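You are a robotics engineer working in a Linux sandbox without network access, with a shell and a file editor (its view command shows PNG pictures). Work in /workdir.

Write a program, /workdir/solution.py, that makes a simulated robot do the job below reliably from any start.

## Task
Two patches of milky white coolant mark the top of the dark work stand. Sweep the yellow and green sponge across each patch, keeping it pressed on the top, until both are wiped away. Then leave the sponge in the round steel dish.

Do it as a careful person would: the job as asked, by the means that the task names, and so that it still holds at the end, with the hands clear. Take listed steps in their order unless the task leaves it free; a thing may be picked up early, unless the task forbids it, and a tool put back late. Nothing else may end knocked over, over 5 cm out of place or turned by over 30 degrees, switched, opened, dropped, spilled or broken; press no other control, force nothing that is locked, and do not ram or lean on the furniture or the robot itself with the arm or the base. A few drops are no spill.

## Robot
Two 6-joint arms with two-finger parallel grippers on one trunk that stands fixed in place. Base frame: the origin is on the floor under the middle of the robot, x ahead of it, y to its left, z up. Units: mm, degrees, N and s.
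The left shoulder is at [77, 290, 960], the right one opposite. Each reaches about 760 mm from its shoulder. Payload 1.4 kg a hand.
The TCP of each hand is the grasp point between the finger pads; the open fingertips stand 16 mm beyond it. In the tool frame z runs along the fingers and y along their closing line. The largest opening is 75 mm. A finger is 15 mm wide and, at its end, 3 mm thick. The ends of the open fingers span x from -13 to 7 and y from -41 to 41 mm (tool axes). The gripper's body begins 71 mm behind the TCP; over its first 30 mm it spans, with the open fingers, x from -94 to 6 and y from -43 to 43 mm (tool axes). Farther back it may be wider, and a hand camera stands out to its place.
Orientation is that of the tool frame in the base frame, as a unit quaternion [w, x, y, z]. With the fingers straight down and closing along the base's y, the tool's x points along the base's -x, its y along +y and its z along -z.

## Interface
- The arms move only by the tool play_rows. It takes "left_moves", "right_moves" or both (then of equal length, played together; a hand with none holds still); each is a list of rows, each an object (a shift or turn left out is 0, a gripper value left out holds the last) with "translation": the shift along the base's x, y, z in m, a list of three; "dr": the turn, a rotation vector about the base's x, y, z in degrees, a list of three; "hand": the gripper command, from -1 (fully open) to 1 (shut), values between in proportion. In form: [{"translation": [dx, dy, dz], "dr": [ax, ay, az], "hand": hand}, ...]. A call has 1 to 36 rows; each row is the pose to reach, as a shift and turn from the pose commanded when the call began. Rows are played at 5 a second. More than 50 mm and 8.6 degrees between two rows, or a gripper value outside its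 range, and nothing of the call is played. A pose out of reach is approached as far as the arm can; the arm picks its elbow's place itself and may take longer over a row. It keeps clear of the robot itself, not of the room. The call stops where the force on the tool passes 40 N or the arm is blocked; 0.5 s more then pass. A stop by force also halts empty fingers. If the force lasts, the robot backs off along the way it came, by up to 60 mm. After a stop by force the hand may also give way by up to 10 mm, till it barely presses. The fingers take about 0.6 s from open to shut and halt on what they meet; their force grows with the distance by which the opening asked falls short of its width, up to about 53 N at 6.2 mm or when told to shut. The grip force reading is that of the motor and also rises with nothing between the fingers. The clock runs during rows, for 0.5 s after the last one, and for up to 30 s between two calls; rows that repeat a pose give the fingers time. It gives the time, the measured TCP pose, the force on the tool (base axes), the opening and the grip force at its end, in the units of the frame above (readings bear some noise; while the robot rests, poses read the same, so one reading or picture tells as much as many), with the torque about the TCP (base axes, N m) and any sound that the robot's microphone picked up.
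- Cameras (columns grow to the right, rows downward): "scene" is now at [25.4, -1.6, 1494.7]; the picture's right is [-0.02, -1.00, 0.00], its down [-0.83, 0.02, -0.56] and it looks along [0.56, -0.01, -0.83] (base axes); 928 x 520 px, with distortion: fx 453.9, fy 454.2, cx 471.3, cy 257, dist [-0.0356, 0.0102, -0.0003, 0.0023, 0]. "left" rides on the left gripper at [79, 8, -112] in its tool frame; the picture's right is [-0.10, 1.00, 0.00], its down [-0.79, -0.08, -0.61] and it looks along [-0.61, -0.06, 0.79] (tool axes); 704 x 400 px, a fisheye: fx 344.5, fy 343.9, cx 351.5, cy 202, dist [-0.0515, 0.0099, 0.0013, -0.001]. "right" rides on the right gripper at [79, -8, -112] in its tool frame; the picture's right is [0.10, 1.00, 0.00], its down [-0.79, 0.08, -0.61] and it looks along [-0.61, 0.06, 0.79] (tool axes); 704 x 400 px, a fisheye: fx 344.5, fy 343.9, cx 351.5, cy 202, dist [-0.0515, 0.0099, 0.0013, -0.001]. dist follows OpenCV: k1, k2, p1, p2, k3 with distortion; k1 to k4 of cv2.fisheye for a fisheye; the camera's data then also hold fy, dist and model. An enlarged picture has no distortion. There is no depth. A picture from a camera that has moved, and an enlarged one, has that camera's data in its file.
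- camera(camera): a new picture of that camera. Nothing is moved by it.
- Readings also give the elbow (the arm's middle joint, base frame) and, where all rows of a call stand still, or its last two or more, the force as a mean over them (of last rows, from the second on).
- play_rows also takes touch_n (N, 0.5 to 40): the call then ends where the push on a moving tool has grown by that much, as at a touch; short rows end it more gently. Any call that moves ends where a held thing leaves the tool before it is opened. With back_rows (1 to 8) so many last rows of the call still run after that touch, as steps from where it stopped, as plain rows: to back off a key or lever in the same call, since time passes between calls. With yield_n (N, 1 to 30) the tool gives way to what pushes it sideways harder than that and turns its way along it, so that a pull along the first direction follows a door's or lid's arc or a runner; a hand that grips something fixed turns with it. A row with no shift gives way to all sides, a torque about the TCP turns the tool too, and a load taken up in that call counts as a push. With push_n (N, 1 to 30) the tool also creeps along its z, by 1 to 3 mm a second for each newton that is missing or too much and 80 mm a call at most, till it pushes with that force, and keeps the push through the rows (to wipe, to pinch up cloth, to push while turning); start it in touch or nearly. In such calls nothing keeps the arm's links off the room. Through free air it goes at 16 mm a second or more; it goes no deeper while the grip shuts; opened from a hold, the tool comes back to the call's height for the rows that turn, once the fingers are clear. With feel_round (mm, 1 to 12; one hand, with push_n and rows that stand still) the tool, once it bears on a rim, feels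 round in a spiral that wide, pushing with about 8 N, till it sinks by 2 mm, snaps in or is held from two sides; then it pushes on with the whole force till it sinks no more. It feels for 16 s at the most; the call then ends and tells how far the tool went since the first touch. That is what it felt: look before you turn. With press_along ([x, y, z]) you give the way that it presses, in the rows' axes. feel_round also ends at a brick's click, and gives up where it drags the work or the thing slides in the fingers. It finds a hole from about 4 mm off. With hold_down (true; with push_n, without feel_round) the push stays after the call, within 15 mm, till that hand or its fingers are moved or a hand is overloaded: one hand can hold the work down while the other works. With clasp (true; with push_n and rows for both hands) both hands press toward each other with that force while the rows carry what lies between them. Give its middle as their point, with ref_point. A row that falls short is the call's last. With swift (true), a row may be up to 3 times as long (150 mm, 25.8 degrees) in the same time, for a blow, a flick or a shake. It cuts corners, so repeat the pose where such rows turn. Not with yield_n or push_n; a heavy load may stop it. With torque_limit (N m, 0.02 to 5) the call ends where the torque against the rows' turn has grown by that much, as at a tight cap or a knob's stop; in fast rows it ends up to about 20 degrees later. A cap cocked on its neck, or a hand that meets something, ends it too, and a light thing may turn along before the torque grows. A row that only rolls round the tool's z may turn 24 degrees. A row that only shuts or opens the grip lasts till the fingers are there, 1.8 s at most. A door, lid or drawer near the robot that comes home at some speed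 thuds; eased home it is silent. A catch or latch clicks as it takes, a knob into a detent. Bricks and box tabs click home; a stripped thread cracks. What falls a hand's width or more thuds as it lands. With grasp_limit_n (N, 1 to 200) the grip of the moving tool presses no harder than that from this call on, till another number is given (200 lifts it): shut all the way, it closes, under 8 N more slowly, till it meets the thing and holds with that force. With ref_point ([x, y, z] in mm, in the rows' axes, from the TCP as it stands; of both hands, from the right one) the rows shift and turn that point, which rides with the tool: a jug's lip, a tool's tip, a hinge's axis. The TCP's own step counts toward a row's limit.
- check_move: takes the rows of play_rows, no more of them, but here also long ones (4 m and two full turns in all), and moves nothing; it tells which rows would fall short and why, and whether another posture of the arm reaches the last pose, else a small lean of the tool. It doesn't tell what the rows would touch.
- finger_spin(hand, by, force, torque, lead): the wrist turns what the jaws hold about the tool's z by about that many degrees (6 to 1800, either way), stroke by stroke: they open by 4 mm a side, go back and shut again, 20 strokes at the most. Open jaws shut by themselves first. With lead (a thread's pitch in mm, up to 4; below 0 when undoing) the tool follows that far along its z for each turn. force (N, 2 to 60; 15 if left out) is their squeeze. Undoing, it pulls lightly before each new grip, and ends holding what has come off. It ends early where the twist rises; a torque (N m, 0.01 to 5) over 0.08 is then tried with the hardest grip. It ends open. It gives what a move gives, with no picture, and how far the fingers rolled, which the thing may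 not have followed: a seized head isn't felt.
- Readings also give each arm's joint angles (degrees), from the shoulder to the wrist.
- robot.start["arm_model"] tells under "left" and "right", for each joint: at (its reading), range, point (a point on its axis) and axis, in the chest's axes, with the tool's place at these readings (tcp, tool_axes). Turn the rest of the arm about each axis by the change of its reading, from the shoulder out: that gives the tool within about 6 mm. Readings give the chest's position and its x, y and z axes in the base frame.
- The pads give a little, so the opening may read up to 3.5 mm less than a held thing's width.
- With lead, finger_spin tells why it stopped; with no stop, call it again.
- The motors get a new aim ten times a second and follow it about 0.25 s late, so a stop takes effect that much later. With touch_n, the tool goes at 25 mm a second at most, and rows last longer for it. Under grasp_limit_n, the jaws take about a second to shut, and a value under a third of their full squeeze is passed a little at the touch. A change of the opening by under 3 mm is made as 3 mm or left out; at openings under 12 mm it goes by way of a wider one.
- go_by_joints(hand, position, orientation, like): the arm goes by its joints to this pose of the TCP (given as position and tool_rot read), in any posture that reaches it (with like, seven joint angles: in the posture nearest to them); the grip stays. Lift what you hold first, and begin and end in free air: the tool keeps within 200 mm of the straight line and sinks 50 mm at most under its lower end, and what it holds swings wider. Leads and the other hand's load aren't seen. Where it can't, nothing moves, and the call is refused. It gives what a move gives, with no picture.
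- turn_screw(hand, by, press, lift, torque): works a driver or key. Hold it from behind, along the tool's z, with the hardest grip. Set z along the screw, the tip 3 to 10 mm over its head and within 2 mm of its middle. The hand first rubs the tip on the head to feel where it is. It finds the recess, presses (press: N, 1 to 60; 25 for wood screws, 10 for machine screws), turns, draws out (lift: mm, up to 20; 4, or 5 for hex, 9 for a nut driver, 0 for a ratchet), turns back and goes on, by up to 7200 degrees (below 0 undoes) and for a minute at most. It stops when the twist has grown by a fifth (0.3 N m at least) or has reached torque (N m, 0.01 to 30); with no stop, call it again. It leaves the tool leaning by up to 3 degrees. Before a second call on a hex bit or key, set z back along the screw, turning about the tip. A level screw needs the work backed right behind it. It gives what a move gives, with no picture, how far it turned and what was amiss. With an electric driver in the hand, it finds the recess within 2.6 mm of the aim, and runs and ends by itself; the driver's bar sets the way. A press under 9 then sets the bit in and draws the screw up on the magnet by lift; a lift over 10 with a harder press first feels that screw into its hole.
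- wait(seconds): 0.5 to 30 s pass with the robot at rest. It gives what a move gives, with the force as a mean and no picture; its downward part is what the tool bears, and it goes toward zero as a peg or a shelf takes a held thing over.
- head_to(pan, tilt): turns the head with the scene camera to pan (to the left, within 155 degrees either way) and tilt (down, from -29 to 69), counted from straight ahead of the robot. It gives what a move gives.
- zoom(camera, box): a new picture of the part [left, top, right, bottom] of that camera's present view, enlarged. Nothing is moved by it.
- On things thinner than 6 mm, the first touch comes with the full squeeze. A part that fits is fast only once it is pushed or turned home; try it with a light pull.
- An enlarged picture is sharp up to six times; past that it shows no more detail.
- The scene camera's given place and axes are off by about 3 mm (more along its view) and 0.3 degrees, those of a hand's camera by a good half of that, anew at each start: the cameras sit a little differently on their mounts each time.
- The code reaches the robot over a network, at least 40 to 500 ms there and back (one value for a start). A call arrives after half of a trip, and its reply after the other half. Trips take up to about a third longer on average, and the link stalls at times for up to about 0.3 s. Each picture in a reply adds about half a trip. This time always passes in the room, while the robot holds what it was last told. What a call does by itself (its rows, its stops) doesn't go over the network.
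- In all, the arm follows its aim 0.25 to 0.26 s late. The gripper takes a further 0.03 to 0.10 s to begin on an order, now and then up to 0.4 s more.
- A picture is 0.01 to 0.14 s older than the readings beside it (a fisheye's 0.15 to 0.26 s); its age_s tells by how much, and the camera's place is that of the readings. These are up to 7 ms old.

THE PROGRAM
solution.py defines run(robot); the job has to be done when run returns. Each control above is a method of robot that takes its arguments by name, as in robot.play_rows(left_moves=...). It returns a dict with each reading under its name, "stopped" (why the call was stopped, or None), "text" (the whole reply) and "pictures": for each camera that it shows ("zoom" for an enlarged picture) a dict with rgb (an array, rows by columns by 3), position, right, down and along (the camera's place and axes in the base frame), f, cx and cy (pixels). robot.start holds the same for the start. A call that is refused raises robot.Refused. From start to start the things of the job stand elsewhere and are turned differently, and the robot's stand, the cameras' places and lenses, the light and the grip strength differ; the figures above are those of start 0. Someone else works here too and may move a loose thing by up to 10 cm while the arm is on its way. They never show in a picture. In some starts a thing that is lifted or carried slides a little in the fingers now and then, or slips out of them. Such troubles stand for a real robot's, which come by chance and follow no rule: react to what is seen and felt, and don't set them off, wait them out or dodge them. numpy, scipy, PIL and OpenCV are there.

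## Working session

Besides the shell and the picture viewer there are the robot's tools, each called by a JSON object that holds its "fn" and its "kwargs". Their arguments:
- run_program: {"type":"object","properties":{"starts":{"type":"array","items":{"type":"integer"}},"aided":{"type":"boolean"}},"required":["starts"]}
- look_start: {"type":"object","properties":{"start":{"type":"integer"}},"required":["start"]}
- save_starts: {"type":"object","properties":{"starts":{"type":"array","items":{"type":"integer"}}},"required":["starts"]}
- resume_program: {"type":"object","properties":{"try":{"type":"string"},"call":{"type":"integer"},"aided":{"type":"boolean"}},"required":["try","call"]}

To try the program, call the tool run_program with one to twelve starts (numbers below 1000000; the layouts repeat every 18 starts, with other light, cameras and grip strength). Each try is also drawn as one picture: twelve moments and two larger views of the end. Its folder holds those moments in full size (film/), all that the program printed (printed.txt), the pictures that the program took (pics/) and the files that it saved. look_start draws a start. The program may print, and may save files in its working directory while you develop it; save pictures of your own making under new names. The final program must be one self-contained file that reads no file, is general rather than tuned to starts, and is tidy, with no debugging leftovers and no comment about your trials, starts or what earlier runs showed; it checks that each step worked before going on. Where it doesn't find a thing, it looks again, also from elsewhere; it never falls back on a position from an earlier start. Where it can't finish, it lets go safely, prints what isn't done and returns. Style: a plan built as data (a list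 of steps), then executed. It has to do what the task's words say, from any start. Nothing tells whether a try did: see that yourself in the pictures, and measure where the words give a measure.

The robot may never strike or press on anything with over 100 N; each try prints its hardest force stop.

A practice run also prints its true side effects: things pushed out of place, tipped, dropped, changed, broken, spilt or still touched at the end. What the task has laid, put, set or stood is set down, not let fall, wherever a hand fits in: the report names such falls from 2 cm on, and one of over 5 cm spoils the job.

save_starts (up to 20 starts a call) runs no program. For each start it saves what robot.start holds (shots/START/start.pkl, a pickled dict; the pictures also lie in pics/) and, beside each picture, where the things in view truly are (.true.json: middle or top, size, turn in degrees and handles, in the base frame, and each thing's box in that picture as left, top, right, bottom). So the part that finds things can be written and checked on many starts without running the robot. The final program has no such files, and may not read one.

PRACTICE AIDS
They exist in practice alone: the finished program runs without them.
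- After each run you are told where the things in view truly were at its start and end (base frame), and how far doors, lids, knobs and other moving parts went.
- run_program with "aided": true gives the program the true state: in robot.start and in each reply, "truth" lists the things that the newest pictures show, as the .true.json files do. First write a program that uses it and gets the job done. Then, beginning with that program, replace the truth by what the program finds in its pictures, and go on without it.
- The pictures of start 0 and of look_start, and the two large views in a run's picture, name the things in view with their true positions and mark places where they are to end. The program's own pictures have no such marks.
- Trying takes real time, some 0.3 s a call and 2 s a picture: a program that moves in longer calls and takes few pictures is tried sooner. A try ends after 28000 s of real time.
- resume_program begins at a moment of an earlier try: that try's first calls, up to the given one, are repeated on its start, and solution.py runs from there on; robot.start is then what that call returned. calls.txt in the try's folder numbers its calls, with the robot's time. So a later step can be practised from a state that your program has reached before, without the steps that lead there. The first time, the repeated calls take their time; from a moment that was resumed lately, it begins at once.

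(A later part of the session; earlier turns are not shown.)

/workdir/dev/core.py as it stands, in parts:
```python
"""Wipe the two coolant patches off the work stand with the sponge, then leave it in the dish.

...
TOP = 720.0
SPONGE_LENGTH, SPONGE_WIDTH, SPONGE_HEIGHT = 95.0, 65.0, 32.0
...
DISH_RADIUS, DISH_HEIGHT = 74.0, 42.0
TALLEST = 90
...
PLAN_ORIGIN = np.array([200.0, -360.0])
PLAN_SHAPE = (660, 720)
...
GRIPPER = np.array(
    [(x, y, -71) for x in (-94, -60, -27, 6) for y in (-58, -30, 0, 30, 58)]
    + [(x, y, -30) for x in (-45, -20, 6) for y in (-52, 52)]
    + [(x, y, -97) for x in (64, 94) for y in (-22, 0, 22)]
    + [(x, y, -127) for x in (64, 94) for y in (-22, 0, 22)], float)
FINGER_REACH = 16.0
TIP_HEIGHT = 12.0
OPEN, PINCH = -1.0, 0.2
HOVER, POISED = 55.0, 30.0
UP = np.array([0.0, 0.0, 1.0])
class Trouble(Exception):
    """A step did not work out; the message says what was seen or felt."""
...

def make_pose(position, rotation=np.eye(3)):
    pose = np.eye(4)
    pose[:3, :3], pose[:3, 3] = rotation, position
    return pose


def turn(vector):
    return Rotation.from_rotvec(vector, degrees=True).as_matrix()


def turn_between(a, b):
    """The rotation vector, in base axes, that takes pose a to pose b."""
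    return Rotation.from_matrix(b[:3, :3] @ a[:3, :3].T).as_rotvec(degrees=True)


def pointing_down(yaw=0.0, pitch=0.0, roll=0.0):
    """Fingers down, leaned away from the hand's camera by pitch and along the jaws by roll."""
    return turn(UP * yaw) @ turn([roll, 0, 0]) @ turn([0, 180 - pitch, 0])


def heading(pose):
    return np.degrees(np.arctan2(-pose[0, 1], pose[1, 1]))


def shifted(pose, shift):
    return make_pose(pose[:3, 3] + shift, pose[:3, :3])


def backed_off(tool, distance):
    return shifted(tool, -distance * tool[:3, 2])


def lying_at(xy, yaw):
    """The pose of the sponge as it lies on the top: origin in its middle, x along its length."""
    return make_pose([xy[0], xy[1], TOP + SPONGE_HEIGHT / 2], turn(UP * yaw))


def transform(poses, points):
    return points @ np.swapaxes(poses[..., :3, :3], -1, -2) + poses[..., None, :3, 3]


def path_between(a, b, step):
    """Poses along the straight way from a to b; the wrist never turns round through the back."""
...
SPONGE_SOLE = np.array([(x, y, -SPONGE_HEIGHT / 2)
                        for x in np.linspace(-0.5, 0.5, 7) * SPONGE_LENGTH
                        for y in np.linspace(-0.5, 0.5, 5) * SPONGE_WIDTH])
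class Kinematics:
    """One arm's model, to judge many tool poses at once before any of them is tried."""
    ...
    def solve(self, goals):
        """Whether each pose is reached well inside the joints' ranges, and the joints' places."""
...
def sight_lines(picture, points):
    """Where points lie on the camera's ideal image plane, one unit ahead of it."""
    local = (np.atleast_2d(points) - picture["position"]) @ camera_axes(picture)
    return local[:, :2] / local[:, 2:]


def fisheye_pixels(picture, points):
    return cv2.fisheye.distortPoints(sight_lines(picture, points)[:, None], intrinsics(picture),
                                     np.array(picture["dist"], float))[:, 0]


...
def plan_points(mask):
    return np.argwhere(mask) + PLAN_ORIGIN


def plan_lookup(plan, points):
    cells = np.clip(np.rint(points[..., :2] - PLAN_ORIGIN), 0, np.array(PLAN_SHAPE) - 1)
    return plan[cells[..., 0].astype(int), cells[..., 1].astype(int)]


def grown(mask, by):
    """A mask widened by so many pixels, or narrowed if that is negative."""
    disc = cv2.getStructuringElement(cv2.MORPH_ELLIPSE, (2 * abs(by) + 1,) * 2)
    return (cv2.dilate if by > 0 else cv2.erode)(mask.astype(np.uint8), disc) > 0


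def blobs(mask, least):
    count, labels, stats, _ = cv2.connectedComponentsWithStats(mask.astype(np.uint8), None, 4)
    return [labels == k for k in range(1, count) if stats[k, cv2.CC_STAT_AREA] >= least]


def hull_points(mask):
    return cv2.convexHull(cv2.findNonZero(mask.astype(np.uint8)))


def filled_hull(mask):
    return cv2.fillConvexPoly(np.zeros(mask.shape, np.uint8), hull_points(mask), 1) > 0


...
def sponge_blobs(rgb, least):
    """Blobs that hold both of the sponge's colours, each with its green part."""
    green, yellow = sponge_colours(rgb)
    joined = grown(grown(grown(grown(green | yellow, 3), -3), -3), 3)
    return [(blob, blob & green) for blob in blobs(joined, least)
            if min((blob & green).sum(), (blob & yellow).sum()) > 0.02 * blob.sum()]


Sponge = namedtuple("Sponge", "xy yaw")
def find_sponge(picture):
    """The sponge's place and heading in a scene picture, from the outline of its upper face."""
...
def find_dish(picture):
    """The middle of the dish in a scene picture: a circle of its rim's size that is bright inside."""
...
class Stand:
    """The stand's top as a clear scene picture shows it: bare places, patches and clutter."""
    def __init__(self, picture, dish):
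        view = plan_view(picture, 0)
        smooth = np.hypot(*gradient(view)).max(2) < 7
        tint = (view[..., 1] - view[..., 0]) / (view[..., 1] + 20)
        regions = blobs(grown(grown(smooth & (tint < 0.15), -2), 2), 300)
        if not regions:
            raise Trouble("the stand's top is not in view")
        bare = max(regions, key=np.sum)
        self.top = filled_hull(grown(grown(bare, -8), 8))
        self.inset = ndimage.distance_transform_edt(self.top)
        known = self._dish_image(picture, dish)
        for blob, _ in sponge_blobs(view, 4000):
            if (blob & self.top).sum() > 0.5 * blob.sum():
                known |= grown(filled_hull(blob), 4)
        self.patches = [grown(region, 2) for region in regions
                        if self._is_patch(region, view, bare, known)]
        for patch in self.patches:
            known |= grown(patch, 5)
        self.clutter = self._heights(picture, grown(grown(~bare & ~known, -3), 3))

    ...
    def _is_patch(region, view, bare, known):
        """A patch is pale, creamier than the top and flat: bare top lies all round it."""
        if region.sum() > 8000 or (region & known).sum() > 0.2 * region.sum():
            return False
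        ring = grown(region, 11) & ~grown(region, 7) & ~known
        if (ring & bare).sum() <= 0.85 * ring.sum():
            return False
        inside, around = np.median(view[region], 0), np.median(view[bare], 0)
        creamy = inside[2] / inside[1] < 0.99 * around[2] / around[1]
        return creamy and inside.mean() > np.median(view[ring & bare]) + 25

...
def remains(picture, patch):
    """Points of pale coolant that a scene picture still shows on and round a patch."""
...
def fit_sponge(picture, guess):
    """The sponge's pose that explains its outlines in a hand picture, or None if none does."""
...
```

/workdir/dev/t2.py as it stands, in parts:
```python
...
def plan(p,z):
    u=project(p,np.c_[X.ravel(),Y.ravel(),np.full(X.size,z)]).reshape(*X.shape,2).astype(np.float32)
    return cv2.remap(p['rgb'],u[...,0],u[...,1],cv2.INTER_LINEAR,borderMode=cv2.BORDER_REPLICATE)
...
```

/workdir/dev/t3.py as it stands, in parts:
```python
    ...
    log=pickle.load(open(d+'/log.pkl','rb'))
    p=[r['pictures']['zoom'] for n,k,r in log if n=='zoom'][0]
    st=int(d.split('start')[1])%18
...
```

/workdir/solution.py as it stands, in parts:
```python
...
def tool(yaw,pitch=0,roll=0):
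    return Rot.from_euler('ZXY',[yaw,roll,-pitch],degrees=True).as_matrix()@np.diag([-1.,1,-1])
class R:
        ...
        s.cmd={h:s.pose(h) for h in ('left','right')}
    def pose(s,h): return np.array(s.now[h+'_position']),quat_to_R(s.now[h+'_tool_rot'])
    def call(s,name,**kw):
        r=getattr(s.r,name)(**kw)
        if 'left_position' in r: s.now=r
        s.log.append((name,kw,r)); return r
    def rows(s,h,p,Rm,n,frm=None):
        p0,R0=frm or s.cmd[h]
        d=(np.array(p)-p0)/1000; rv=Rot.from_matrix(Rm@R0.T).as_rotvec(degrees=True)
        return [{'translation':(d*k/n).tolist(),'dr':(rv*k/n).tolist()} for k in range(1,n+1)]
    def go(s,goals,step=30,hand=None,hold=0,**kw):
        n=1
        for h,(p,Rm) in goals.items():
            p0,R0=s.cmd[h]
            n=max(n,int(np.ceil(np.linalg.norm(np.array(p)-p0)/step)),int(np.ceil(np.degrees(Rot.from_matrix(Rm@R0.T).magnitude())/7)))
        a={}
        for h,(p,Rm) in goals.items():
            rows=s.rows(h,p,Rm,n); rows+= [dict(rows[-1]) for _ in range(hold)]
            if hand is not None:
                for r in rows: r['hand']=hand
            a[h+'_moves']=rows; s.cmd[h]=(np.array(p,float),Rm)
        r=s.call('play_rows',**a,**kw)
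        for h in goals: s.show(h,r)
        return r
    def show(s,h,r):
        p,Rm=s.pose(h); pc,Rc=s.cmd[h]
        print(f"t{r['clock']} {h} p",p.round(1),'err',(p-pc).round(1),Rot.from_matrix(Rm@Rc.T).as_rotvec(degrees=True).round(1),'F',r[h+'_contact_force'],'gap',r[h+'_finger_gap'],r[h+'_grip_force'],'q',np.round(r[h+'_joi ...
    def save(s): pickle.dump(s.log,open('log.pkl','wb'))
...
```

View /workdir/view/a.jpg

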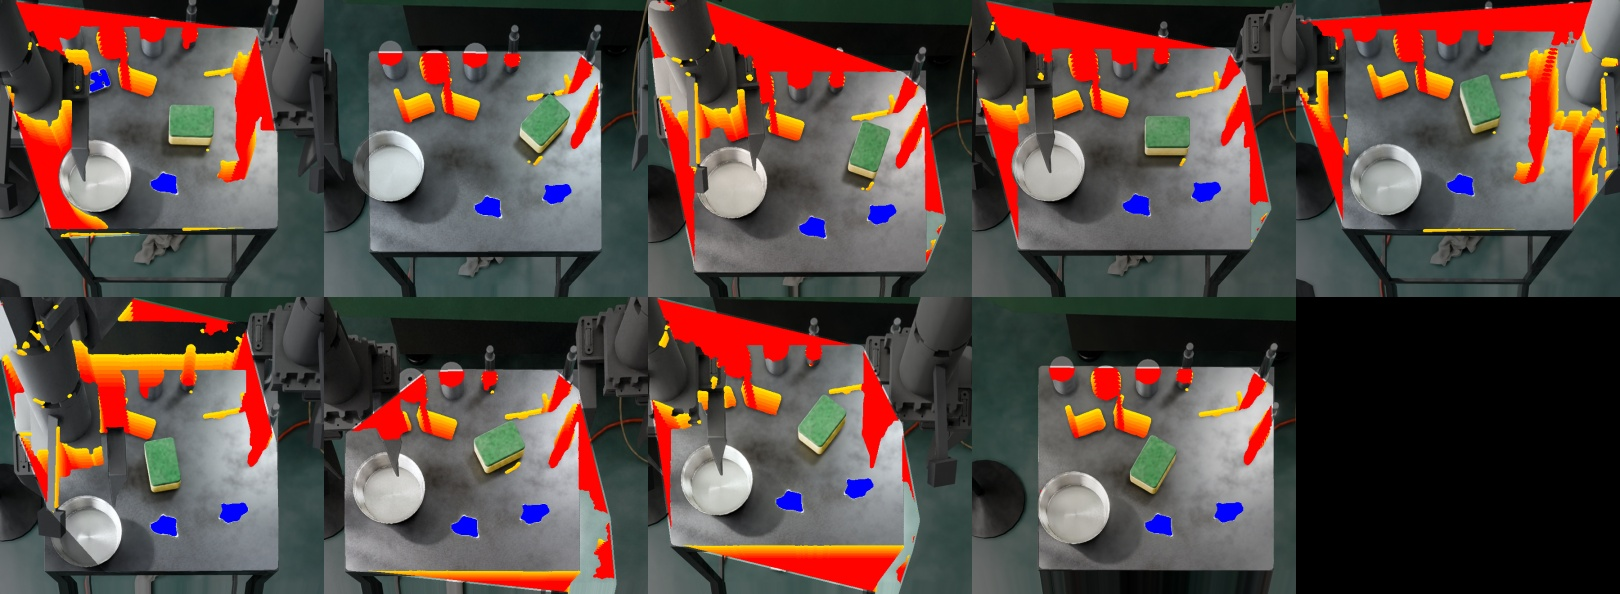

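```bash
cd /workdir; python3 - <<'EOF'
s=open('dev/core.py').read()
s=s.replace('''        tint = (view[..., 1] - view[..., 0]) / (view[..., 1] + 20)
        regions = blobs(grown(grown(smooth & (tint < 0.15), -2), 2), 300)
        if not regions:
            raise Trouble("the stand's top is not in view")
        bare = max(regions, key=np.sum)
        self.top = filled_hull(grown(grown(bare, -8), 8))
''','''        tint = cv2.blur((view[..., 1] - view[..., 0]) / (view[..., 1] + 20), (5, 5))
        smooth &= tint < np.median(tint[200:450, 200:520]) + 0.06
        regions = blobs(grown(grown(smooth, -2), 2), 300)
        cores = blobs(grown(smooth, -8), 20000)
        if not cores:
            raise Trouble("the stand's top is not in view")
        self.top = grown(filled_hull(max(cores, key=np.sum)), 8)
        bare = max(regions, key=lambda region: (region & self.top).sum())
''')
s=s.replace("< 0.99 * around[2]","< 0.985 * around[2]")
open('dev/core.py','w').write(s)
EOF
cat >> dev/core.py <<'EOF'


# ------------------------------------------------------------------------------------ moving

class Link:
    """The robot, with its latest readings."""

    def __init__(self, robot):
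        self.robot, self.now = robot, robot.start

    def call(self, control, **arguments):
        try:
            reply = getattr(self.robot, control)(**arguments)
        except self.robot.Refused as refusal:
            raise Trouble(f"{control} was refused: {refusal}") from refusal
        if "left_position" in reply:
            self.now = reply
        return reply

    def picture(self, camera):
        return self.call("camera", camera=camera)["pictures"][camera]


class Hand:
    """One arm. Its joints are soft, so `aim` is the commanded pose and `pose` the measured one."""

    def __init__(self, link, side):
        self.link, self.side = link, side
        self.model = Kinematics(link.now, side)
        self.outward = 1 if side == "left" else -1
        self.aim = self.pose

    def reading(self, name):
        return self.link.now[f"{self.side}_{name}"]

    @property
    def pose(self):
        w, x, y, z = self.reading("tool_rot")
        return make_pose(self.reading("position"), Rotation.from_quat([x, y, z, w]).as_matrix())

    @property
    def support(self):
        """The upward force on the tool."""
        return self.reading("contact_force")[2]

    def picture(self):
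        return self.link.picture(self.side)

    def play(self, poses, grip=None):
        """Runs through the poses and returns why the robot stopped early, or None."""
        for first in range(0, len(poses), 36):
            part = poses[first:first + 36]
            rows = [{"translation": ((pose[:3, 3] - self.aim[:3, 3]) / 1000).tolist(),
                     "dr": turn_between(self.aim, pose).tolist()} for pose in part]
            if grip is not None:
                rows = [dict(row, hand=grip) for row in rows]
            stopped = self.link.call("play_rows", **{f"{self.side}_moves": rows})["stopped"]
            self.aim = self.pose if stopped else part[-1]
            if stopped:
                return stopped
        return None

    def move(self, goal, step=25, rest=0):
        stopped = self.play(path_between(self.aim, goal, step) + [goal] * rest)
        if stopped:
            raise Trouble(f"the {self.side} arm was stopped: {stopped}")
        if np.linalg.norm(self.pose[:3, 3] - goal[:3, 3]) > 50:
            self.aim = self.pose
            raise Trouble(f"the {self.side} arm fell short of its goal")

    def steer(self, goal, step=15, gain=1.0):
        """Moves the aim by what the measured pose still lacks to the goal."""
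        shift, twist = goal[:3, 3] - self.pose[:3, 3], turn_between(self.pose, goal)
        self.move(make_pose(self.aim[:3, 3] + gain * shift, turn(twist) @ self.aim[:3, :3]), step)

    def settle(self, goal, within=(4, 4, 4), step=15, tries=6):
        """Steers until the measured pose is at the goal, within so much along each tool axis."""
        for _ in range(tries):
            lack = (goal[:3, 3] - self.pose[:3, 3]) @ goal[:3, :3]
            if (np.abs(lack) < within).all() and np.linalg.norm(turn_between(self.pose, goal)) < 2:
                return
            self.steer(goal, step)

    def grip(self, command):
        """Sets the jaws. The yielding sponge can end such a call early, so it is repeated."""
        for _ in range(4):
            if not self.play([self.aim] * 5, grip=command):
                return

    def rise(self, height):
        """Takes the TCP up to a height over the top, drawing in if the arm is nearly stretched."""
        here = self.pose
        lift = TOP + height - here[2, 3]
        if lift <= 0:
            return
        inward = np.r_[self.model.base - here[:2, 3], 0]
        inward /= np.linalg.norm(inward)
        goals = [shifted(here, UP * lift + inward * drawn) for drawn in (0, 15, 30, 45, 60, 80)]
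        self.move(goals[int(np.argmax(self.model.solve(goals)[0]))])

    def park(self, aside=0):
        """Takes the empty hand up and out of the scene camera's view of the stand."""
        goal = make_pose([240, self.outward * (285 + aside), 1000], pointing_down(0, 5))
        if np.linalg.norm(self.pose[:3, 3] - goal[:3, 3]) > 30:
            self.rise(TALLEST + 50)
            self.move(goal, 35)


# How the sponge is held: the tool's pose in the sponge's frame; the shift and the tilt by which
# the arm's readings differ from the scene; and the sponge's outline in the hand's picture.
Hold = namedtuple("Hold", "hand grasp shift tilt outline")


def grasps(pitches, rolls):
    """Tool poses across the sponge's width, in its frame, with a cost; the most upright first."""
    options = []
    for pitch, roll in product(pitches, rolls):
        rotation = pointing_down(0, pitch, roll)
        tips = np.array([(x, y, FINGER_REACH) for x in (-13, 7) for y in (-35, 35)]) @ rotation.T
        middle = np.array([0, 0, FINGER_REACH - 10]) @ rotation.T - [3, 0, 0]
        lowest = TIP_HEIGHT - 0.45 * abs(roll) - SPONGE_HEIGHT / 2
        position = [-middle[0], -middle[1], lowest - tips[:, 2].min()]
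        options.append((abs(pitch - 5) + 3 * abs(roll), make_pose(position, rotation)))
    return sorted(options, key=lambda option: option[0])


FAR_GRASPS = grasps(range(-15, 36, 5), range(-10, 11, 5))
DISH_GRASPS = grasps(range(-10, 26, 5), (-5, 0, 5))


# ----------------------------------------------------------------------------------- the job

class Job:
    """What is known about the stand, and the actions that the plan's steps are made of."""

    def __init__(self, robot):
        self.link = Link(robot)
        self.hands = [Hand(self.link, side) for side in ("left", "right")]
        self.head = None
        self.scene = None
        self.stand = self.dish = self.sponge = self.hold = None
        self.patches = []
        self.unwiped = []

    # Looking.

    def aim_head(self, pan=0, tilt=58):
        if self.head != (pan, tilt):
            self.link.call("head_to", pan=pan, tilt=tilt)
            self.head, self.scene = (pan, tilt), self.link.picture("scene")

    def look(self, low=PLAN_ORIGIN + 20, high=PLAN_ORIGIN + PLAN_SHAPE - 20):
        """An enlarged scene picture of the top between two corners."""
        corners = [(x, y, TOP) for x in (low[0], high[0]) for y in (low[1], high[1])]
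        pixels = (sight_lines(self.scene, np.array(corners)) * self.scene["f"]
                  + [self.scene["cx"], self.scene["cy"]])
        pixels = np.clip(pixels, 0, self.scene["rgb"].shape[1::-1])
        box = [int(value) for value in (*pixels.min(0), *pixels.max(0))]
        return self.link.call("zoom", camera="scene", box=box)["pictures"]["zoom"]

    def survey(self, patches_wanted=0):
        """With both hands empty and aside, finds the dish, the sponge and the clutter."""
        missing = None
        for pan, tilt, aside in ((0, 58, 0), (12, 52, 0), (-12, 64, 35), (0, 46, 35)):
            for hand in self.hands:
                hand.park(aside)
            self.aim_head(pan, tilt)
            picture = self.look()
            dish, sponge = find_dish(picture), find_sponge(picture)
            if dish is None or sponge is None:
                missing = "the dish" if dish is None else "the sponge"
                continue
            self.dish, self.sponge, self.stand = dish, sponge, Stand(picture, dish)
            if len(self.stand.patches) >= patches_wanted:
                return picture
            missing = "a patch"
        raise Trouble(f"{missing} was not found from any view")

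    def dish_has_moved(self):
        """Looks for the dish anew and notes where it is."""
        dish = find_dish(self.look())
        if dish is None:
            return False
        moved = np.linalg.norm(dish - self.dish) > 6
        self.dish = dish
        return moved

    # Judging poses.

    def nearest_hand(self, xy):
        return min(self.hands, key=lambda hand: np.linalg.norm(hand.model.base - xy))

    def obstacles(self, margin, with_dish=True):
        """The heights of the things on the top, widened by a margin."""
        heights = self.stand.clutter.copy()
        if with_dish:
            middle = np.rint(self.dish - PLAN_ORIGIN).astype(int)[::-1].tolist()
            disc = cv2.circle(np.zeros_like(heights), middle, int(DISH_RADIUS), DISH_HEIGHT, -1)
            heights = np.maximum(heights, disc)
        return cv2.dilate(heights, cv2.getStructuringElement(cv2.MORPH_ELLIPSE,
                                                             (2 * margin + 1,) * 2))

    @staticmethod
    def clear(poses, points, heights):
        """For each pose, whether points that ride with it stay above the obstacles."""
        placed = transform(np.asarray(poses), points)
        below = plan_lookup(heights, placed)
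        return ((below == 0) | (placed[..., 2] - TOP > below + 8)).all(-1)

    def usable(self, hand, tools, heights):
        """For each tool pose, whether the arm reaches it and the gripper touches nothing."""
        tools = np.asarray(tools)
        fine = self.clear(tools, GRIPPER, heights)
        if fine.any():
            fine[fine] = hand.model.solve(tools[fine])[0]
        return fine

    def grasp_options(self, hand, lying, choices):
        """The sponge poses (either end ahead) and grasps that work, the most upright first."""
        options = [(cost, lying_at(sponge.xy, sponge.yaw + flip), grasp)
                   for cost, grasp in choices for sponge in lying for flip in (0, 180)]
        tools = [sponge @ grasp for _, sponge, grasp in options]
        heights = self.obstacles(10)
        fine = self.usable(hand, tools, heights)
        options = [(option, tool) for option, tool, ok in zip(options, tools, fine) if ok]
        if not options:
            return []
        fine = self.usable(hand, [backed_off(tool, HOVER) for _, tool in options], heights)
        return [option for (option, _), ok in zip(options, fine) if ok]

    def tool_for(self, sponge):
        """The tool pose, as the arm reads it, that brings the held sponge to a pose."""
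        hold = self.hold
        return make_pose(sponge[:3, 3] + hold.shift, hold.tilt @ sponge[:3, :3]) @ hold.grasp

    def held_pose(self):
        """Where the held sponge is in the scene."""
        pose = self.hold.hand.pose @ np.linalg.inv(self.hold.grasp)
        return make_pose(pose[:3, 3] - self.hold.shift, self.hold.tilt.T @ pose[:3, :3])

    def free_places(self, spacing=20, yaws=range(-90, 91, 15)):
        """Poses in which the sponge can lie well on the top, clear of everything."""
        grid = np.zeros(PLAN_SHAPE, bool)
        grid[::spacing, ::spacing] = True
        places = np.array([lying_at(xy, yaw) for yaw in yaws
                           for xy in plan_points(grid & (self.stand.inset > 75))])
        return places[self.clear(places, SPONGE_SOLE, self.obstacles(22))]

    # Handling the sponge.

    def approach(self, hand, tool):
        """Brings the empty hand over the clutter and down to a pose near the sponge."""
        inward = np.r_[hand.model.base - tool[:2, 3], 0]
        hand.move(shifted(tool, 70 * UP + 40 * inward / np.linalg.norm(inward)), 35)
        hand.move(tool)

    def line_up(self, hand, sponge, grasp):
        """Lowers the open jaws round the sponge by the hand's camera; returns the sponge's pose."""
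        planned, distance = sponge, HOVER
        for _ in range(10):
            sponge = fit_sponge(hand.picture(), sponge)
            if (sponge is None or np.linalg.norm(sponge[:3, 3] - planned[:3, 3]) > 32
                    or abs(heading(np.linalg.inv(planned) @ sponge)) > 15):
                raise Trouble("the sponge is not where it was seen")
            goal = sponge @ grasp
            lack = np.abs((backed_off(goal, distance) - hand.pose)[:3, 3] @ goal[:3, :3])
            if distance == 0 and (lack < (8, 6, 4)).all():
                return sponge
            if distance == HOVER:
                distance = POISED
            elif (lack < (5, 2.5, 5)).all():
                distance = 0
            hand.settle(backed_off(goal, distance), (3, 1.5, 2) if distance else (4, 3, 1.5), 10)
        raise Trouble("the jaws could not be lined up with the sponge")

    def outline_in_jaws(self, hand):
        """The sponge's outline in the hand's picture if it is pinched between the jaws, or None."""
        picture = hand.picture()
        column, row = fisheye_pixels(picture, transform(hand.pose, np.array([[12.0, 0, 0]])))[0]
        for blob, _ in sponge_blobs(picture["rgb"], 6000):
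            if blob[int(row) - 8:int(row) + 8, int(column) - 8:int(column) + 8].mean() > 0.5:
                return blob if hand.reading("grip_force") > 2.5 else None
        return None

    def pick_up(self, hand, choices):
        """Takes the sponge from where the last survey saw it and lifts it clear of the top."""
        options = self.grasp_options(hand, [self.sponge], choices)
        if not options:
            raise Trouble(f"the {hand.side} hand cannot reach round the sponge")
        _, planned, grasp = options[0]
        self.approach(hand, backed_off(planned @ grasp, HOVER))
        sponge = self.line_up(hand, planned, grasp)
        hand.grip(PINCH)
        self.hold = Hold(hand, np.linalg.inv(sponge) @ hand.pose, (sponge - planned)[:3, 3],
                         sponge[:3, :3] @ turn(-UP * heading(sponge)), None)
        self.lift(25)
        outline = self.outline_in_jaws(hand)
        if outline is None:
            raise Trouble("the sponge did not come up with the hand")
        self.hold = self.hold._replace(outline=outline)

    def check_hold(self):
        """Makes sure that the sponge still sits in the jaws as it did."""
        outline = self.outline_in_jaws(self.hold.hand)
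        if outline is None:
            raise Trouble("the sponge has slipped out of the jaws")
        if (outline & self.hold.outline).sum() < 0.75 * (outline | self.hold.outline).sum():
            raise Trouble("the sponge has shifted in the jaws")

    def lift(self, height):
        """Raises the held sponge until its underside is so high over the top."""
        hand = self.hold.hand
        rise = TOP + height + SPONGE_HEIGHT / 2 - self.held_pose()[2, 3]
        if rise > 4:
            hand.settle(shifted(hand.pose, UP * rise), (20, 20, 6), tries=2)

    def carry(self, place, least_height=25):
        """Carries the sponge to above a place, no higher than the things on the way demand."""
        hand, heights = self.hold.hand, self.obstacles(15)
        here = self.held_pose()
        here = lying_at(here[:2, 3], heading(here))
        for height in range(least_height, TALLEST + 30, 10):
            way = np.array(path_between(shifted(here, UP * (height - 8)),
                                        shifted(place, UP * (height - 8)), 15))
            if (self.clear(way[2:], SPONGE_SOLE, heights).all()
                    and self.clear(way[2:] @ self.hold.grasp, GRIPPER, heights).all()):
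                break
        self.lift(height)
        goal = self.tool_for(shifted(place, UP * height))
        hand.move(shifted(goal, UP * (hand.aim[2, 3] - hand.pose[2, 3])), 20)
        self.check_hold()

    def touch_down(self, place, force, deepest):
        """Lowers the sponge onto a place until it bears with that force; returns the tool's
        height at first touch and the force reading in free air."""
        hand, goal = self.hold.hand, self.tool_for(place)
        hand.settle(shifted(goal, UP * 11), (4, 4, 3), 10)
        hand.move(shifted(hand.aim, -UP * 2), rest=2)
        unloaded = hand.support
        for _ in range(14):
            hand.move(shifted(hand.aim, -UP * 3), rest=2)
            depth = goal[2, 3] - hand.pose[2, 3]
            if depth > deepest or (hand.support - unloaded > force and depth > -5):
                break
        return goal[2, 3], unloaded

    def let_go(self):
        """Opens the jaws and draws the fingers back along themselves."""
        hand, self.hold = self.hold.hand, None
        hand.grip(OPEN)
        hand.move(backed_off(hand.aim, HOVER + 15), 12)

    def set_down(self, place):
        self.touch_down(place, force=2.0, deepest=3)
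        self.let_go()

    def sweeps_over(self, points):
        """Strokes that carry the sponge broadside right across the points, from bare top to bare
        top: the poses at their ends, along the line that keeps farthest from other things."""
        hand = self.hold.hand
        options = []
        for yaw, overrun in product(range(-120, 121, 10), (SPONGE_WIDTH / 2 + 4, 12)):
            axes = turn(UP * yaw)[:2, :2]
            low, high = (points @ axes).min(0), (points @ axes).max(0)
            middle, spread = (low[0] + high[0]) / 2, max(8, (high[0] - low[0]) / 2 - 22)
            lanes = [[lying_at(axes @ (middle + side * spread, along), yaw)
                      for along in np.linspace(low[1] - overrun, high[1] + overrun, 5)]
                     for side in (0, 1, -1)]
            options.append((overrun, np.array(lanes)))
        poses = np.array([lanes.reshape(-1, 4, 4) for _, lanes in options])
        tools = np.array([[self.tool_for(pose) for pose in row] for row in poses])
        reached = self.usable(hand, tools.reshape(-1, 4, 4), self.obstacles(15))
        soles = transform(poses, SPONGE_SOLE)
        room = plan_lookup(ndimage.distance_transform_edt(self.obstacles(0) == 0), soles)
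        room = room.min((1, 2))
        inset = plan_lookup(self.stand.inset, poses[..., :3, 3]).min(1)
        swing = np.array([abs(heading(row[0]) - heading(self.held_pose())) for row in poses])
        score = (np.minimum(room, 35) + np.minimum(inset, 55) / 2 - swing / 15
                 + [overrun / 2 for overrun, _ in options])
        score[~reached.reshape(len(options), -1).all(1) | (room < 3) | (inset < 15)] = -np.inf
        if np.isinf(score.max()):
            raise Trouble("there is no room to sweep across a patch")
        return options[int(score.argmax())][1][:, (0, -1)]

    def wipe(self, points):
        """Sets the sponge down beside the points and sweeps it to and fro across them, pressed."""
        for _ in range(3):
            lanes = self.sweeps_over(points)
            self.carry(lanes[0, 0])
            if not self.dish_has_moved():
                break
        hand = self.hold.hand
        contact, unloaded = self.touch_down(lanes[0, 0], force=4.5, deepest=7)
        level = hand.aim[2, 3]
        lag = np.zeros((2, 3))
        for count, (lane, end) in enumerate(product((0, 1, 2, 0), (1, 0))):
            goal = self.tool_for(lanes[lane, end])
            aim = shifted(goal, lag[end])
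            aim[2, 3] = level
            hand.move(aim, 13, rest=2)
            lag[end, :2] = np.clip((aim - hand.pose)[:2, 3], -25, 25)
            press, depth = hand.support - unloaded, contact - hand.pose[2, 3]
            if press > 8 or depth > 9:
                level += 3
            elif press < 3.5 and depth < 6:
                level -= 3
            if hand.reading("grip_force") < 2.5:
                raise Trouble("the sponge has slipped out of the jaws")
        self.lift(25)
        self.check_hold()

    def show_patches(self):
        """Holds the sponge over the top at a place from which the arm hides none of the patches."""
        hand, eye = self.hold.hand, self.scene["position"]
        places = self.free_places(25, range(-90, 91, 30))
        tools = np.array([self.tool_for(shifted(place, UP * 25)) for place in places])
        reached, joints = hand.model.solve(tools)
        links = [(joints[:, a] + s * (joints[:, b] - joints[:, a]))[:, None]
                 for a, b in ((1, 2), (2, 3), (3, 5)) for s in np.linspace(0, 1, 5)]
        gripper = [transform(tools, GRIPPER), transform(places, SPONGE_SOLE) + UP * 25]
        spills = np.vstack([hull_points(patch)[:, 0, ::-1] + PLAN_ORIGIN for patch in self.patches])
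        view = np.full(len(places), np.inf)
        for parts, radius in ((links, 50), (gripper, 8)):
            points = np.concatenate(parts, 1)
            scale = (eye[2] - TOP) / (eye[2] - points[..., 2])
            shadow = eye[:2] + scale[..., None] * (points[..., :2] - eye[:2])
            for spill in spills:
                gap = np.linalg.norm(shadow - spill, axis=2) - radius * scale
                view = np.minimum(view, gap.min(1))
        view[~(reached & self.clear(tools, GRIPPER, self.obstacles(15)))] = -np.inf
        here = self.held_pose()
        effort = [np.linalg.norm((place - here)[:2, 3]) + abs(heading(place) - heading(here))
                  for place in places]
        best = int(np.argmax(np.minimum(view, 35) - np.array(effort) / 20))
        print("view", view[best].round(), places[best][:2, 3], round(heading(places[best])))
        if view[best] < 10:
            return False
        self.carry(places[best])
        return True

    def note_remains(self):
        """Looks closely at where the patches were and keeps what is left of each."""
        points = plan_points(sum(self.patches))
        picture = self.look(points.min(0) - 60, points.max(0) + 60)
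        found = [remains(picture, patch) for patch in self.patches]
        self.unwiped = [left for left in found if len(left)]

    def hand_over(self, taker, choices):
        """Sets the sponge down where the other hand takes it most easily."""
        giver = self.hold.hand
        places = self.free_places()
        tools = [self.tool_for(shifted(place, UP * up)) for place in places for up in (0, 35)]
        places = places[self.usable(giver, tools, self.obstacles(15)).reshape(-1, 2).all(1)]
        for choice in choices:
            options = self.grasp_options(taker, [Sponge(p[:2, 3], heading(p)) for p in places],
                                         [choice])
            if options:
                break
        else:
            raise Trouble("there is no place that both hands reach")
        good = [sponge for _, sponge, _ in options if abs(heading(sponge)) <= 90]
        middle = np.mean([sponge[:2, 3] for sponge in good], 0)
        yaw = np.mean([heading(sponge) for sponge in good])
        place = min(good, key=lambda s: np.linalg.norm(s[:2, 3] - middle) + abs(heading(s) - yaw))
        self.carry(place)
        self.set_down(place)

    def take(self, hand, choices):
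        """Makes sure that this hand holds the sponge."""
        if self.hold and self.hold.hand is hand:
            return
        if self.hold:
            self.hand_over(hand, choices)
        self.survey()
        self.pick_up(hand, choices)

    def recover(self):
        """Puts down what is held, if anything, and takes the hands away."""
        if self.hold:
            if self.outline_in_jaws(self.hold.hand) is not None:
                here = self.held_pose()
                self.touch_down(lying_at(here[:2, 3], heading(here)), force=2.0, deepest=3)
            self.let_go()
        for hand in self.hands:
            if hand.pose[2, 3] < TOP + 60:
                hand.move(backed_off(hand.pose, HOVER), 12)
            hand.park()

    # The steps of the plan. Each first sees to what it needs, so it can be begun again.

    def find_things(self):
        for hand in self.hands:
            if hand.reading("finger_gap") < 70:
                hand.grip(OPEN)
        self.survey(patches_wanted=2)
        self.patches = sorted(self.stand.patches, key=np.sum)[-2:]
        self.unwiped = [plan_points(grown(patch, 3)) for patch in self.patches]

    def wipe_patches(self):
        hand = self.nearest_hand(plan_points(sum(self.patches)).mean(0))
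        for _ in range(3):
            while self.unwiped:
                self.take(hand, FAR_GRASPS)
                self.wipe(self.unwiped[0])
                self.unwiped.pop(0)
            if self.hold and not self.show_patches():
                self.recover()
            self.note_remains()
            if not self.unwiped:
                return
        raise Trouble("coolant is still seen on the top")

    def put_sponge_in_dish(self):
        self.take(self.nearest_hand(self.dish), DISH_GRASPS)
        hand = self.hold.hand
        for _ in range(4):
            here = heading(self.held_pose())
            places = [lying_at(self.dish, yaw)
                      for yaw in sorted(range(-90, 91, 15), key=lambda yaw: abs(yaw - here))]
            tools = [self.tool_for(shifted(place, UP * up)) for place in places for up in (0, 70)]
            fine = self.usable(hand, tools, self.obstacles(12)).reshape(-1, 2).all(1)
            if not fine.any():
                raise Trouble("the dish cannot be reached with this grasp")
            place = shifted(places[int(fine.argmax())], UP * 2)
            self.carry(place, int(DISH_HEIGHT) + 18)
            hand.settle(self.tool_for(shifted(place, UP * (DISH_HEIGHT + 6))), (3, 3, 5), 10)
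            if not self.dish_has_moved():
                break
        self.set_down(place)
        self.survey()
        if np.linalg.norm(self.sponge.xy - self.dish) > 20:
            raise Trouble("the sponge does not lie in the dish")


Step = namedtuple("Step", "aim action attempts")

PLAN = [
    Step("find the patches, the sponge and the dish", Job.find_things, 2),
    Step("wipe both patches away", Job.wipe_patches, 8),
    Step("leave the sponge in the dish", Job.put_sponge_in_dish, 8),
]


def attempt(action, job, what):
    """Runs an action and tells whether it worked."""
    try:
        action(job)
    except Trouble as trouble:
        print(f"Trying to {what}: {trouble}.")
        return False
    return True


def run(robot):
    job = Job(robot)
    for index, step in enumerate(PLAN):
        for _ in range(step.attempts):
            if attempt(step.action, job, step.aim):
                break
            attempt(Job.recover, job, "let go and clear the hands")
        else:
            print("Not done: " + "; ".join(left.aim for left in PLAN[index:]) + ".")
            return
    print("Done: both patches are wiped away and the sponge lies in the dish.")
EOF
cat > dev/harness.py <<'EOF'


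# ---- development harness
import pickle as _pk, traceback as _tb, sys as _sys
_run = run
_T = []
def _note(*a): _T.append(' '.join(str(x) for x in a))
class _Spy:
    def __init__(s, robot): s._r=robot; s.start=robot.start; s.Refused=robot.Refused; s.log=[]
    def __getattr__(s, name):
        def f(**kw):
            r=getattr(s._r,name)(**kw)
            who=[]; fr=_sys._getframe(2)
            while fr and fr.f_code.co_name!='attempt': who.append(fr.f_code.co_name); fr=fr.f_back
            who='<'.join(w for w in who if w not in('play','call','f','g'))
            s.log.append((name,dict(kw,who=who),r))
            line=f"{len(s.log)} {who}"
            if name=='play_rows':
                h='left' if 'left_moves' in kw else 'right'
                line+=f" t{r['clock']} {h[0]} n{len(kw[h+'_moves'])} {r[h+'_position']} F{r[h+'_contact_force']} g{r[h+'_finger_gap']}/{r[h+'_grip_force']} q{[int(x) for x in r[h+'_joint angles']]} {r['stopped'] or ''}"
                if 'sound' in r['text'] or 'heard' in r['text']: line+=' SOUND '+' '.join(l for l in r['text'].split('\n') if 'sound' in l or 'heard' in l)
            else:
                for t in r.get('truth') or []:
                    if t['name'] in('sponge','steel parts dish'): line+=f" {t['name'][:6]}{t['centre']}"
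            _note(line)
            return r
        return f
def _wrap(name,show):
    o=globals()[name]
    def g(*a,**k):
        r=o(*a,**k); _note('   ',name,show(r)); return r
    globals()[name]=g
_wrap('fit_sponge',lambda r: None if r is None else (r[:3,3].round(1).tolist(),round(float(heading(r)),1),np.degrees(r[:2,2]).round(1).tolist()))
_wrap('find_dish',lambda r:r); _wrap('find_sponge',lambda r:r); _wrap('remains',len)
_p=print
def print(*a): _p(*a); _note('!!',*a)
def run(robot):
    spy=_Spy(robot)
    try: _run(spy)
    except Exception: print(_tb.format_exc()[-900:])
    finally:
        _pk.dump(spy.log,open('log.pkl','wb')); open('trace.txt','w').write('\n'.join(_T)+'\n')
EOF
cat dev/core.py dev/harness.py > solution.py; python3 -c "import solution"; python3 dev/t3.py runs/006* runs/002* | cut -c1-200
```

```text
runs/006_start0 0.4s (array([ 0.1, -0.1]), np.float64(-0.2)) [2. 0.] [([451.0, -8.0], 1924)]
runs/006_start1 0.3s (array([-1.3,  2.9]), np.float64(-0.2)) [-3.  1.] [([399.0, -7.0], 1886), ([430.0, -158.0], 2021)]
runs/006_start2 0.3s (array([2.8, 0.9]), np.float64(0.1)) [2. 0.] [([353.0, -9.0], 1923), ([385.0, -159.0], 2010)]
runs/006_start3 0.4s (array([3., 0.]), np.float64(0.0)) [2. 0.] [([403.0, -9.0], 1975), ([434.0, -160.0], 2101)]
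runs/006_start4 0.3s (array([-4.6, -1.2]), np.float64(-0.3)) [-1. -1.] [([448.0, -9.0], 1900)]
runs/006_start5 0.3s (array([0.5, 0.9]), np.float64(0.3)) [-1.  1.] [([350.0, -8.0], 1897), ([382.0, -159.0], 2024)]
runs/006_start6 0.3s (array([-0.9,  1.3]), np.float64(-0.0)) [-1.  3.] [([348.0, 44.0], 1933), ([379.0, -108.0], 2025)]
runs/006_start7 0.3s (array([4.6, 1.2]), np.float64(-0.1)) [4. 1.] [([405.0, 42.0], 1928), ([436.0, -108.0], 2024)]
runs/002_start17 0.3s (array([3.8, 0.4]), np.float64(-0.3)) [3. 0.] [([352.0, -58.0], 1983), ([383.0, -210.0], 2087)]
```

{"fn": "run_program", "kwargs": {"starts": [17,4], "aided": true}}

```text
start 17: the program ran to its end; ended at 146 s after 94 calls; force stops 0; side effects: none; picture: runs/007_start17/film.png
truly, at the start (base frame, mm): sponge middle [472.0, -42.0, 736.0]; steel parts dish middle [368.0, 124.0, 741.0], turned 173.0 degrees; cast angle bracket middle [569.0, 101.0, 742.0], turned -69.0 degrees; cast angle bracket middle [571.0, 1.0, 742.0], turned -108.0 degrees; round aluminium billet middle [660.0, 150.0, 740.0], turned 30.0 degrees; turned pulley middle [655.0, 60.0, 733.0], turned 0.0 degrees; round aluminium billet middle [655.0, -30.0, 740.0], turned -30.0 degrees; stepped steel shaft middle [550.0, -278.0, 762.0], turned 120.0 degrees; dark work stand middle [475.0, -50.0, 360.0], turned -90.0 degrees; stepped steel shaft middle [665.0, -110.0, 762.0], turned -60.0 degrees; hex key middle [615.0, -190.0, 722.0], turned -80.0 degrees
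truly, at the end (base frame, mm): sponge middle [329.0, -240.0, 736.0]; steel parts dish middle [368.0, 124.0, 741.0], turned 173.0 degrees; low pedestal fan rotor middle [136.0, 571.0, 900.0], turned to 0.0 degrees (shut 0.0, open 360.0); stepped steel shaft middle [550.0, -278.0, 762.0], turned 120.0 degrees
truly, parts that move: low pedestal fan rotor turns from 0 (shut) to 360 (open) degrees: 0 at the start, 0 to 0 on the way, 0 at the end
Trying to wipe both patches away: the sponge has slipped out of the jaws.
Trying to wipe both patches away: the sponge is not where it was seen.
Trying to wipe both patches away: the sponge is not where it was seen.
Trying to wipe both patches away: the sponge is not where it was seen.
Trying to wipe both patches away: the sponge is not where it was seen.
Trying to wipe both patches away: the sponge is not where it was seen.
Trying to wipe both patches away: the sponge is not where it was seen.
Trying to wipe both patches away: the sponge is not where it was seen.
Not done: wipe both patches away; leave the sponge in the dish.

start 4: the program ran to its end; ended at 258 s after 177 calls; force stops 0; side effects: none; picture: runs/007_start4/film.png
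truly, at the start (base frame, mm): sponge middle [618.0, -48.0, 736.0]; steel parts dish middle [438.0, 152.0, 741.0], turned -11.0 degrees; cast angle bracket middle [669.0, 151.0, 742.0], turned -69.0 degrees; cast angle bracket middle [671.0, 51.0, 742.0], turned -108.0 degrees; stepped steel shaft middle [650.0, -228.0, 762.0], turned 120.0 degrees; dark work stand middle [575.0, 0.0, 360.0], turned -90.0 degrees; turned pulley middle [755.0, 110.0, 733.0], turned 0.0 degrees; round aluminium billet middle [760.0, 200.0, 740.0], turned 30.0 degrees; round aluminium billet middle [755.0, 20.0, 740.0], turned -30.0 degrees
truly, at the end (base frame, mm): sponge middle [443.0, -180.0, 736.0]; steel parts dish middle [438.0, 152.0, 741.0], turned -11.0 degrees; low pedestal fan rotor middle [236.0, 621.0, 900.0], turned to 0.0 degrees (shut 0.0, open 360.0)
truly, parts that move: low pedestal fan rotor turns from 0 (shut) to 360 (open) degrees: 0 at the start, 0 to 0 on the way, 0 at the end
Trying to wipe both patches away: the right arm was stopped: stopped in row 7 (right hand): the held thing left the tool; the commanded pose is now the measured one.
Trying to wipe both patches away: there is no room to sweep across a patch.
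Trying to wipe both patches away: the sponge has shifted in the jaws.
Trying to wipe both patches away: the sponge is not where it was seen.
Trying to wipe both patches away: the sponge is not where it was seen.
Trying to wipe both patches away: the sponge is not where it was seen.
Trying to wipe both patches away: the sponge is not where it was seen.
Trying to wipe both patches away: the sponge is not where it was seen.
Not done: wipe both patches away; leave the sponge in the dish.
```

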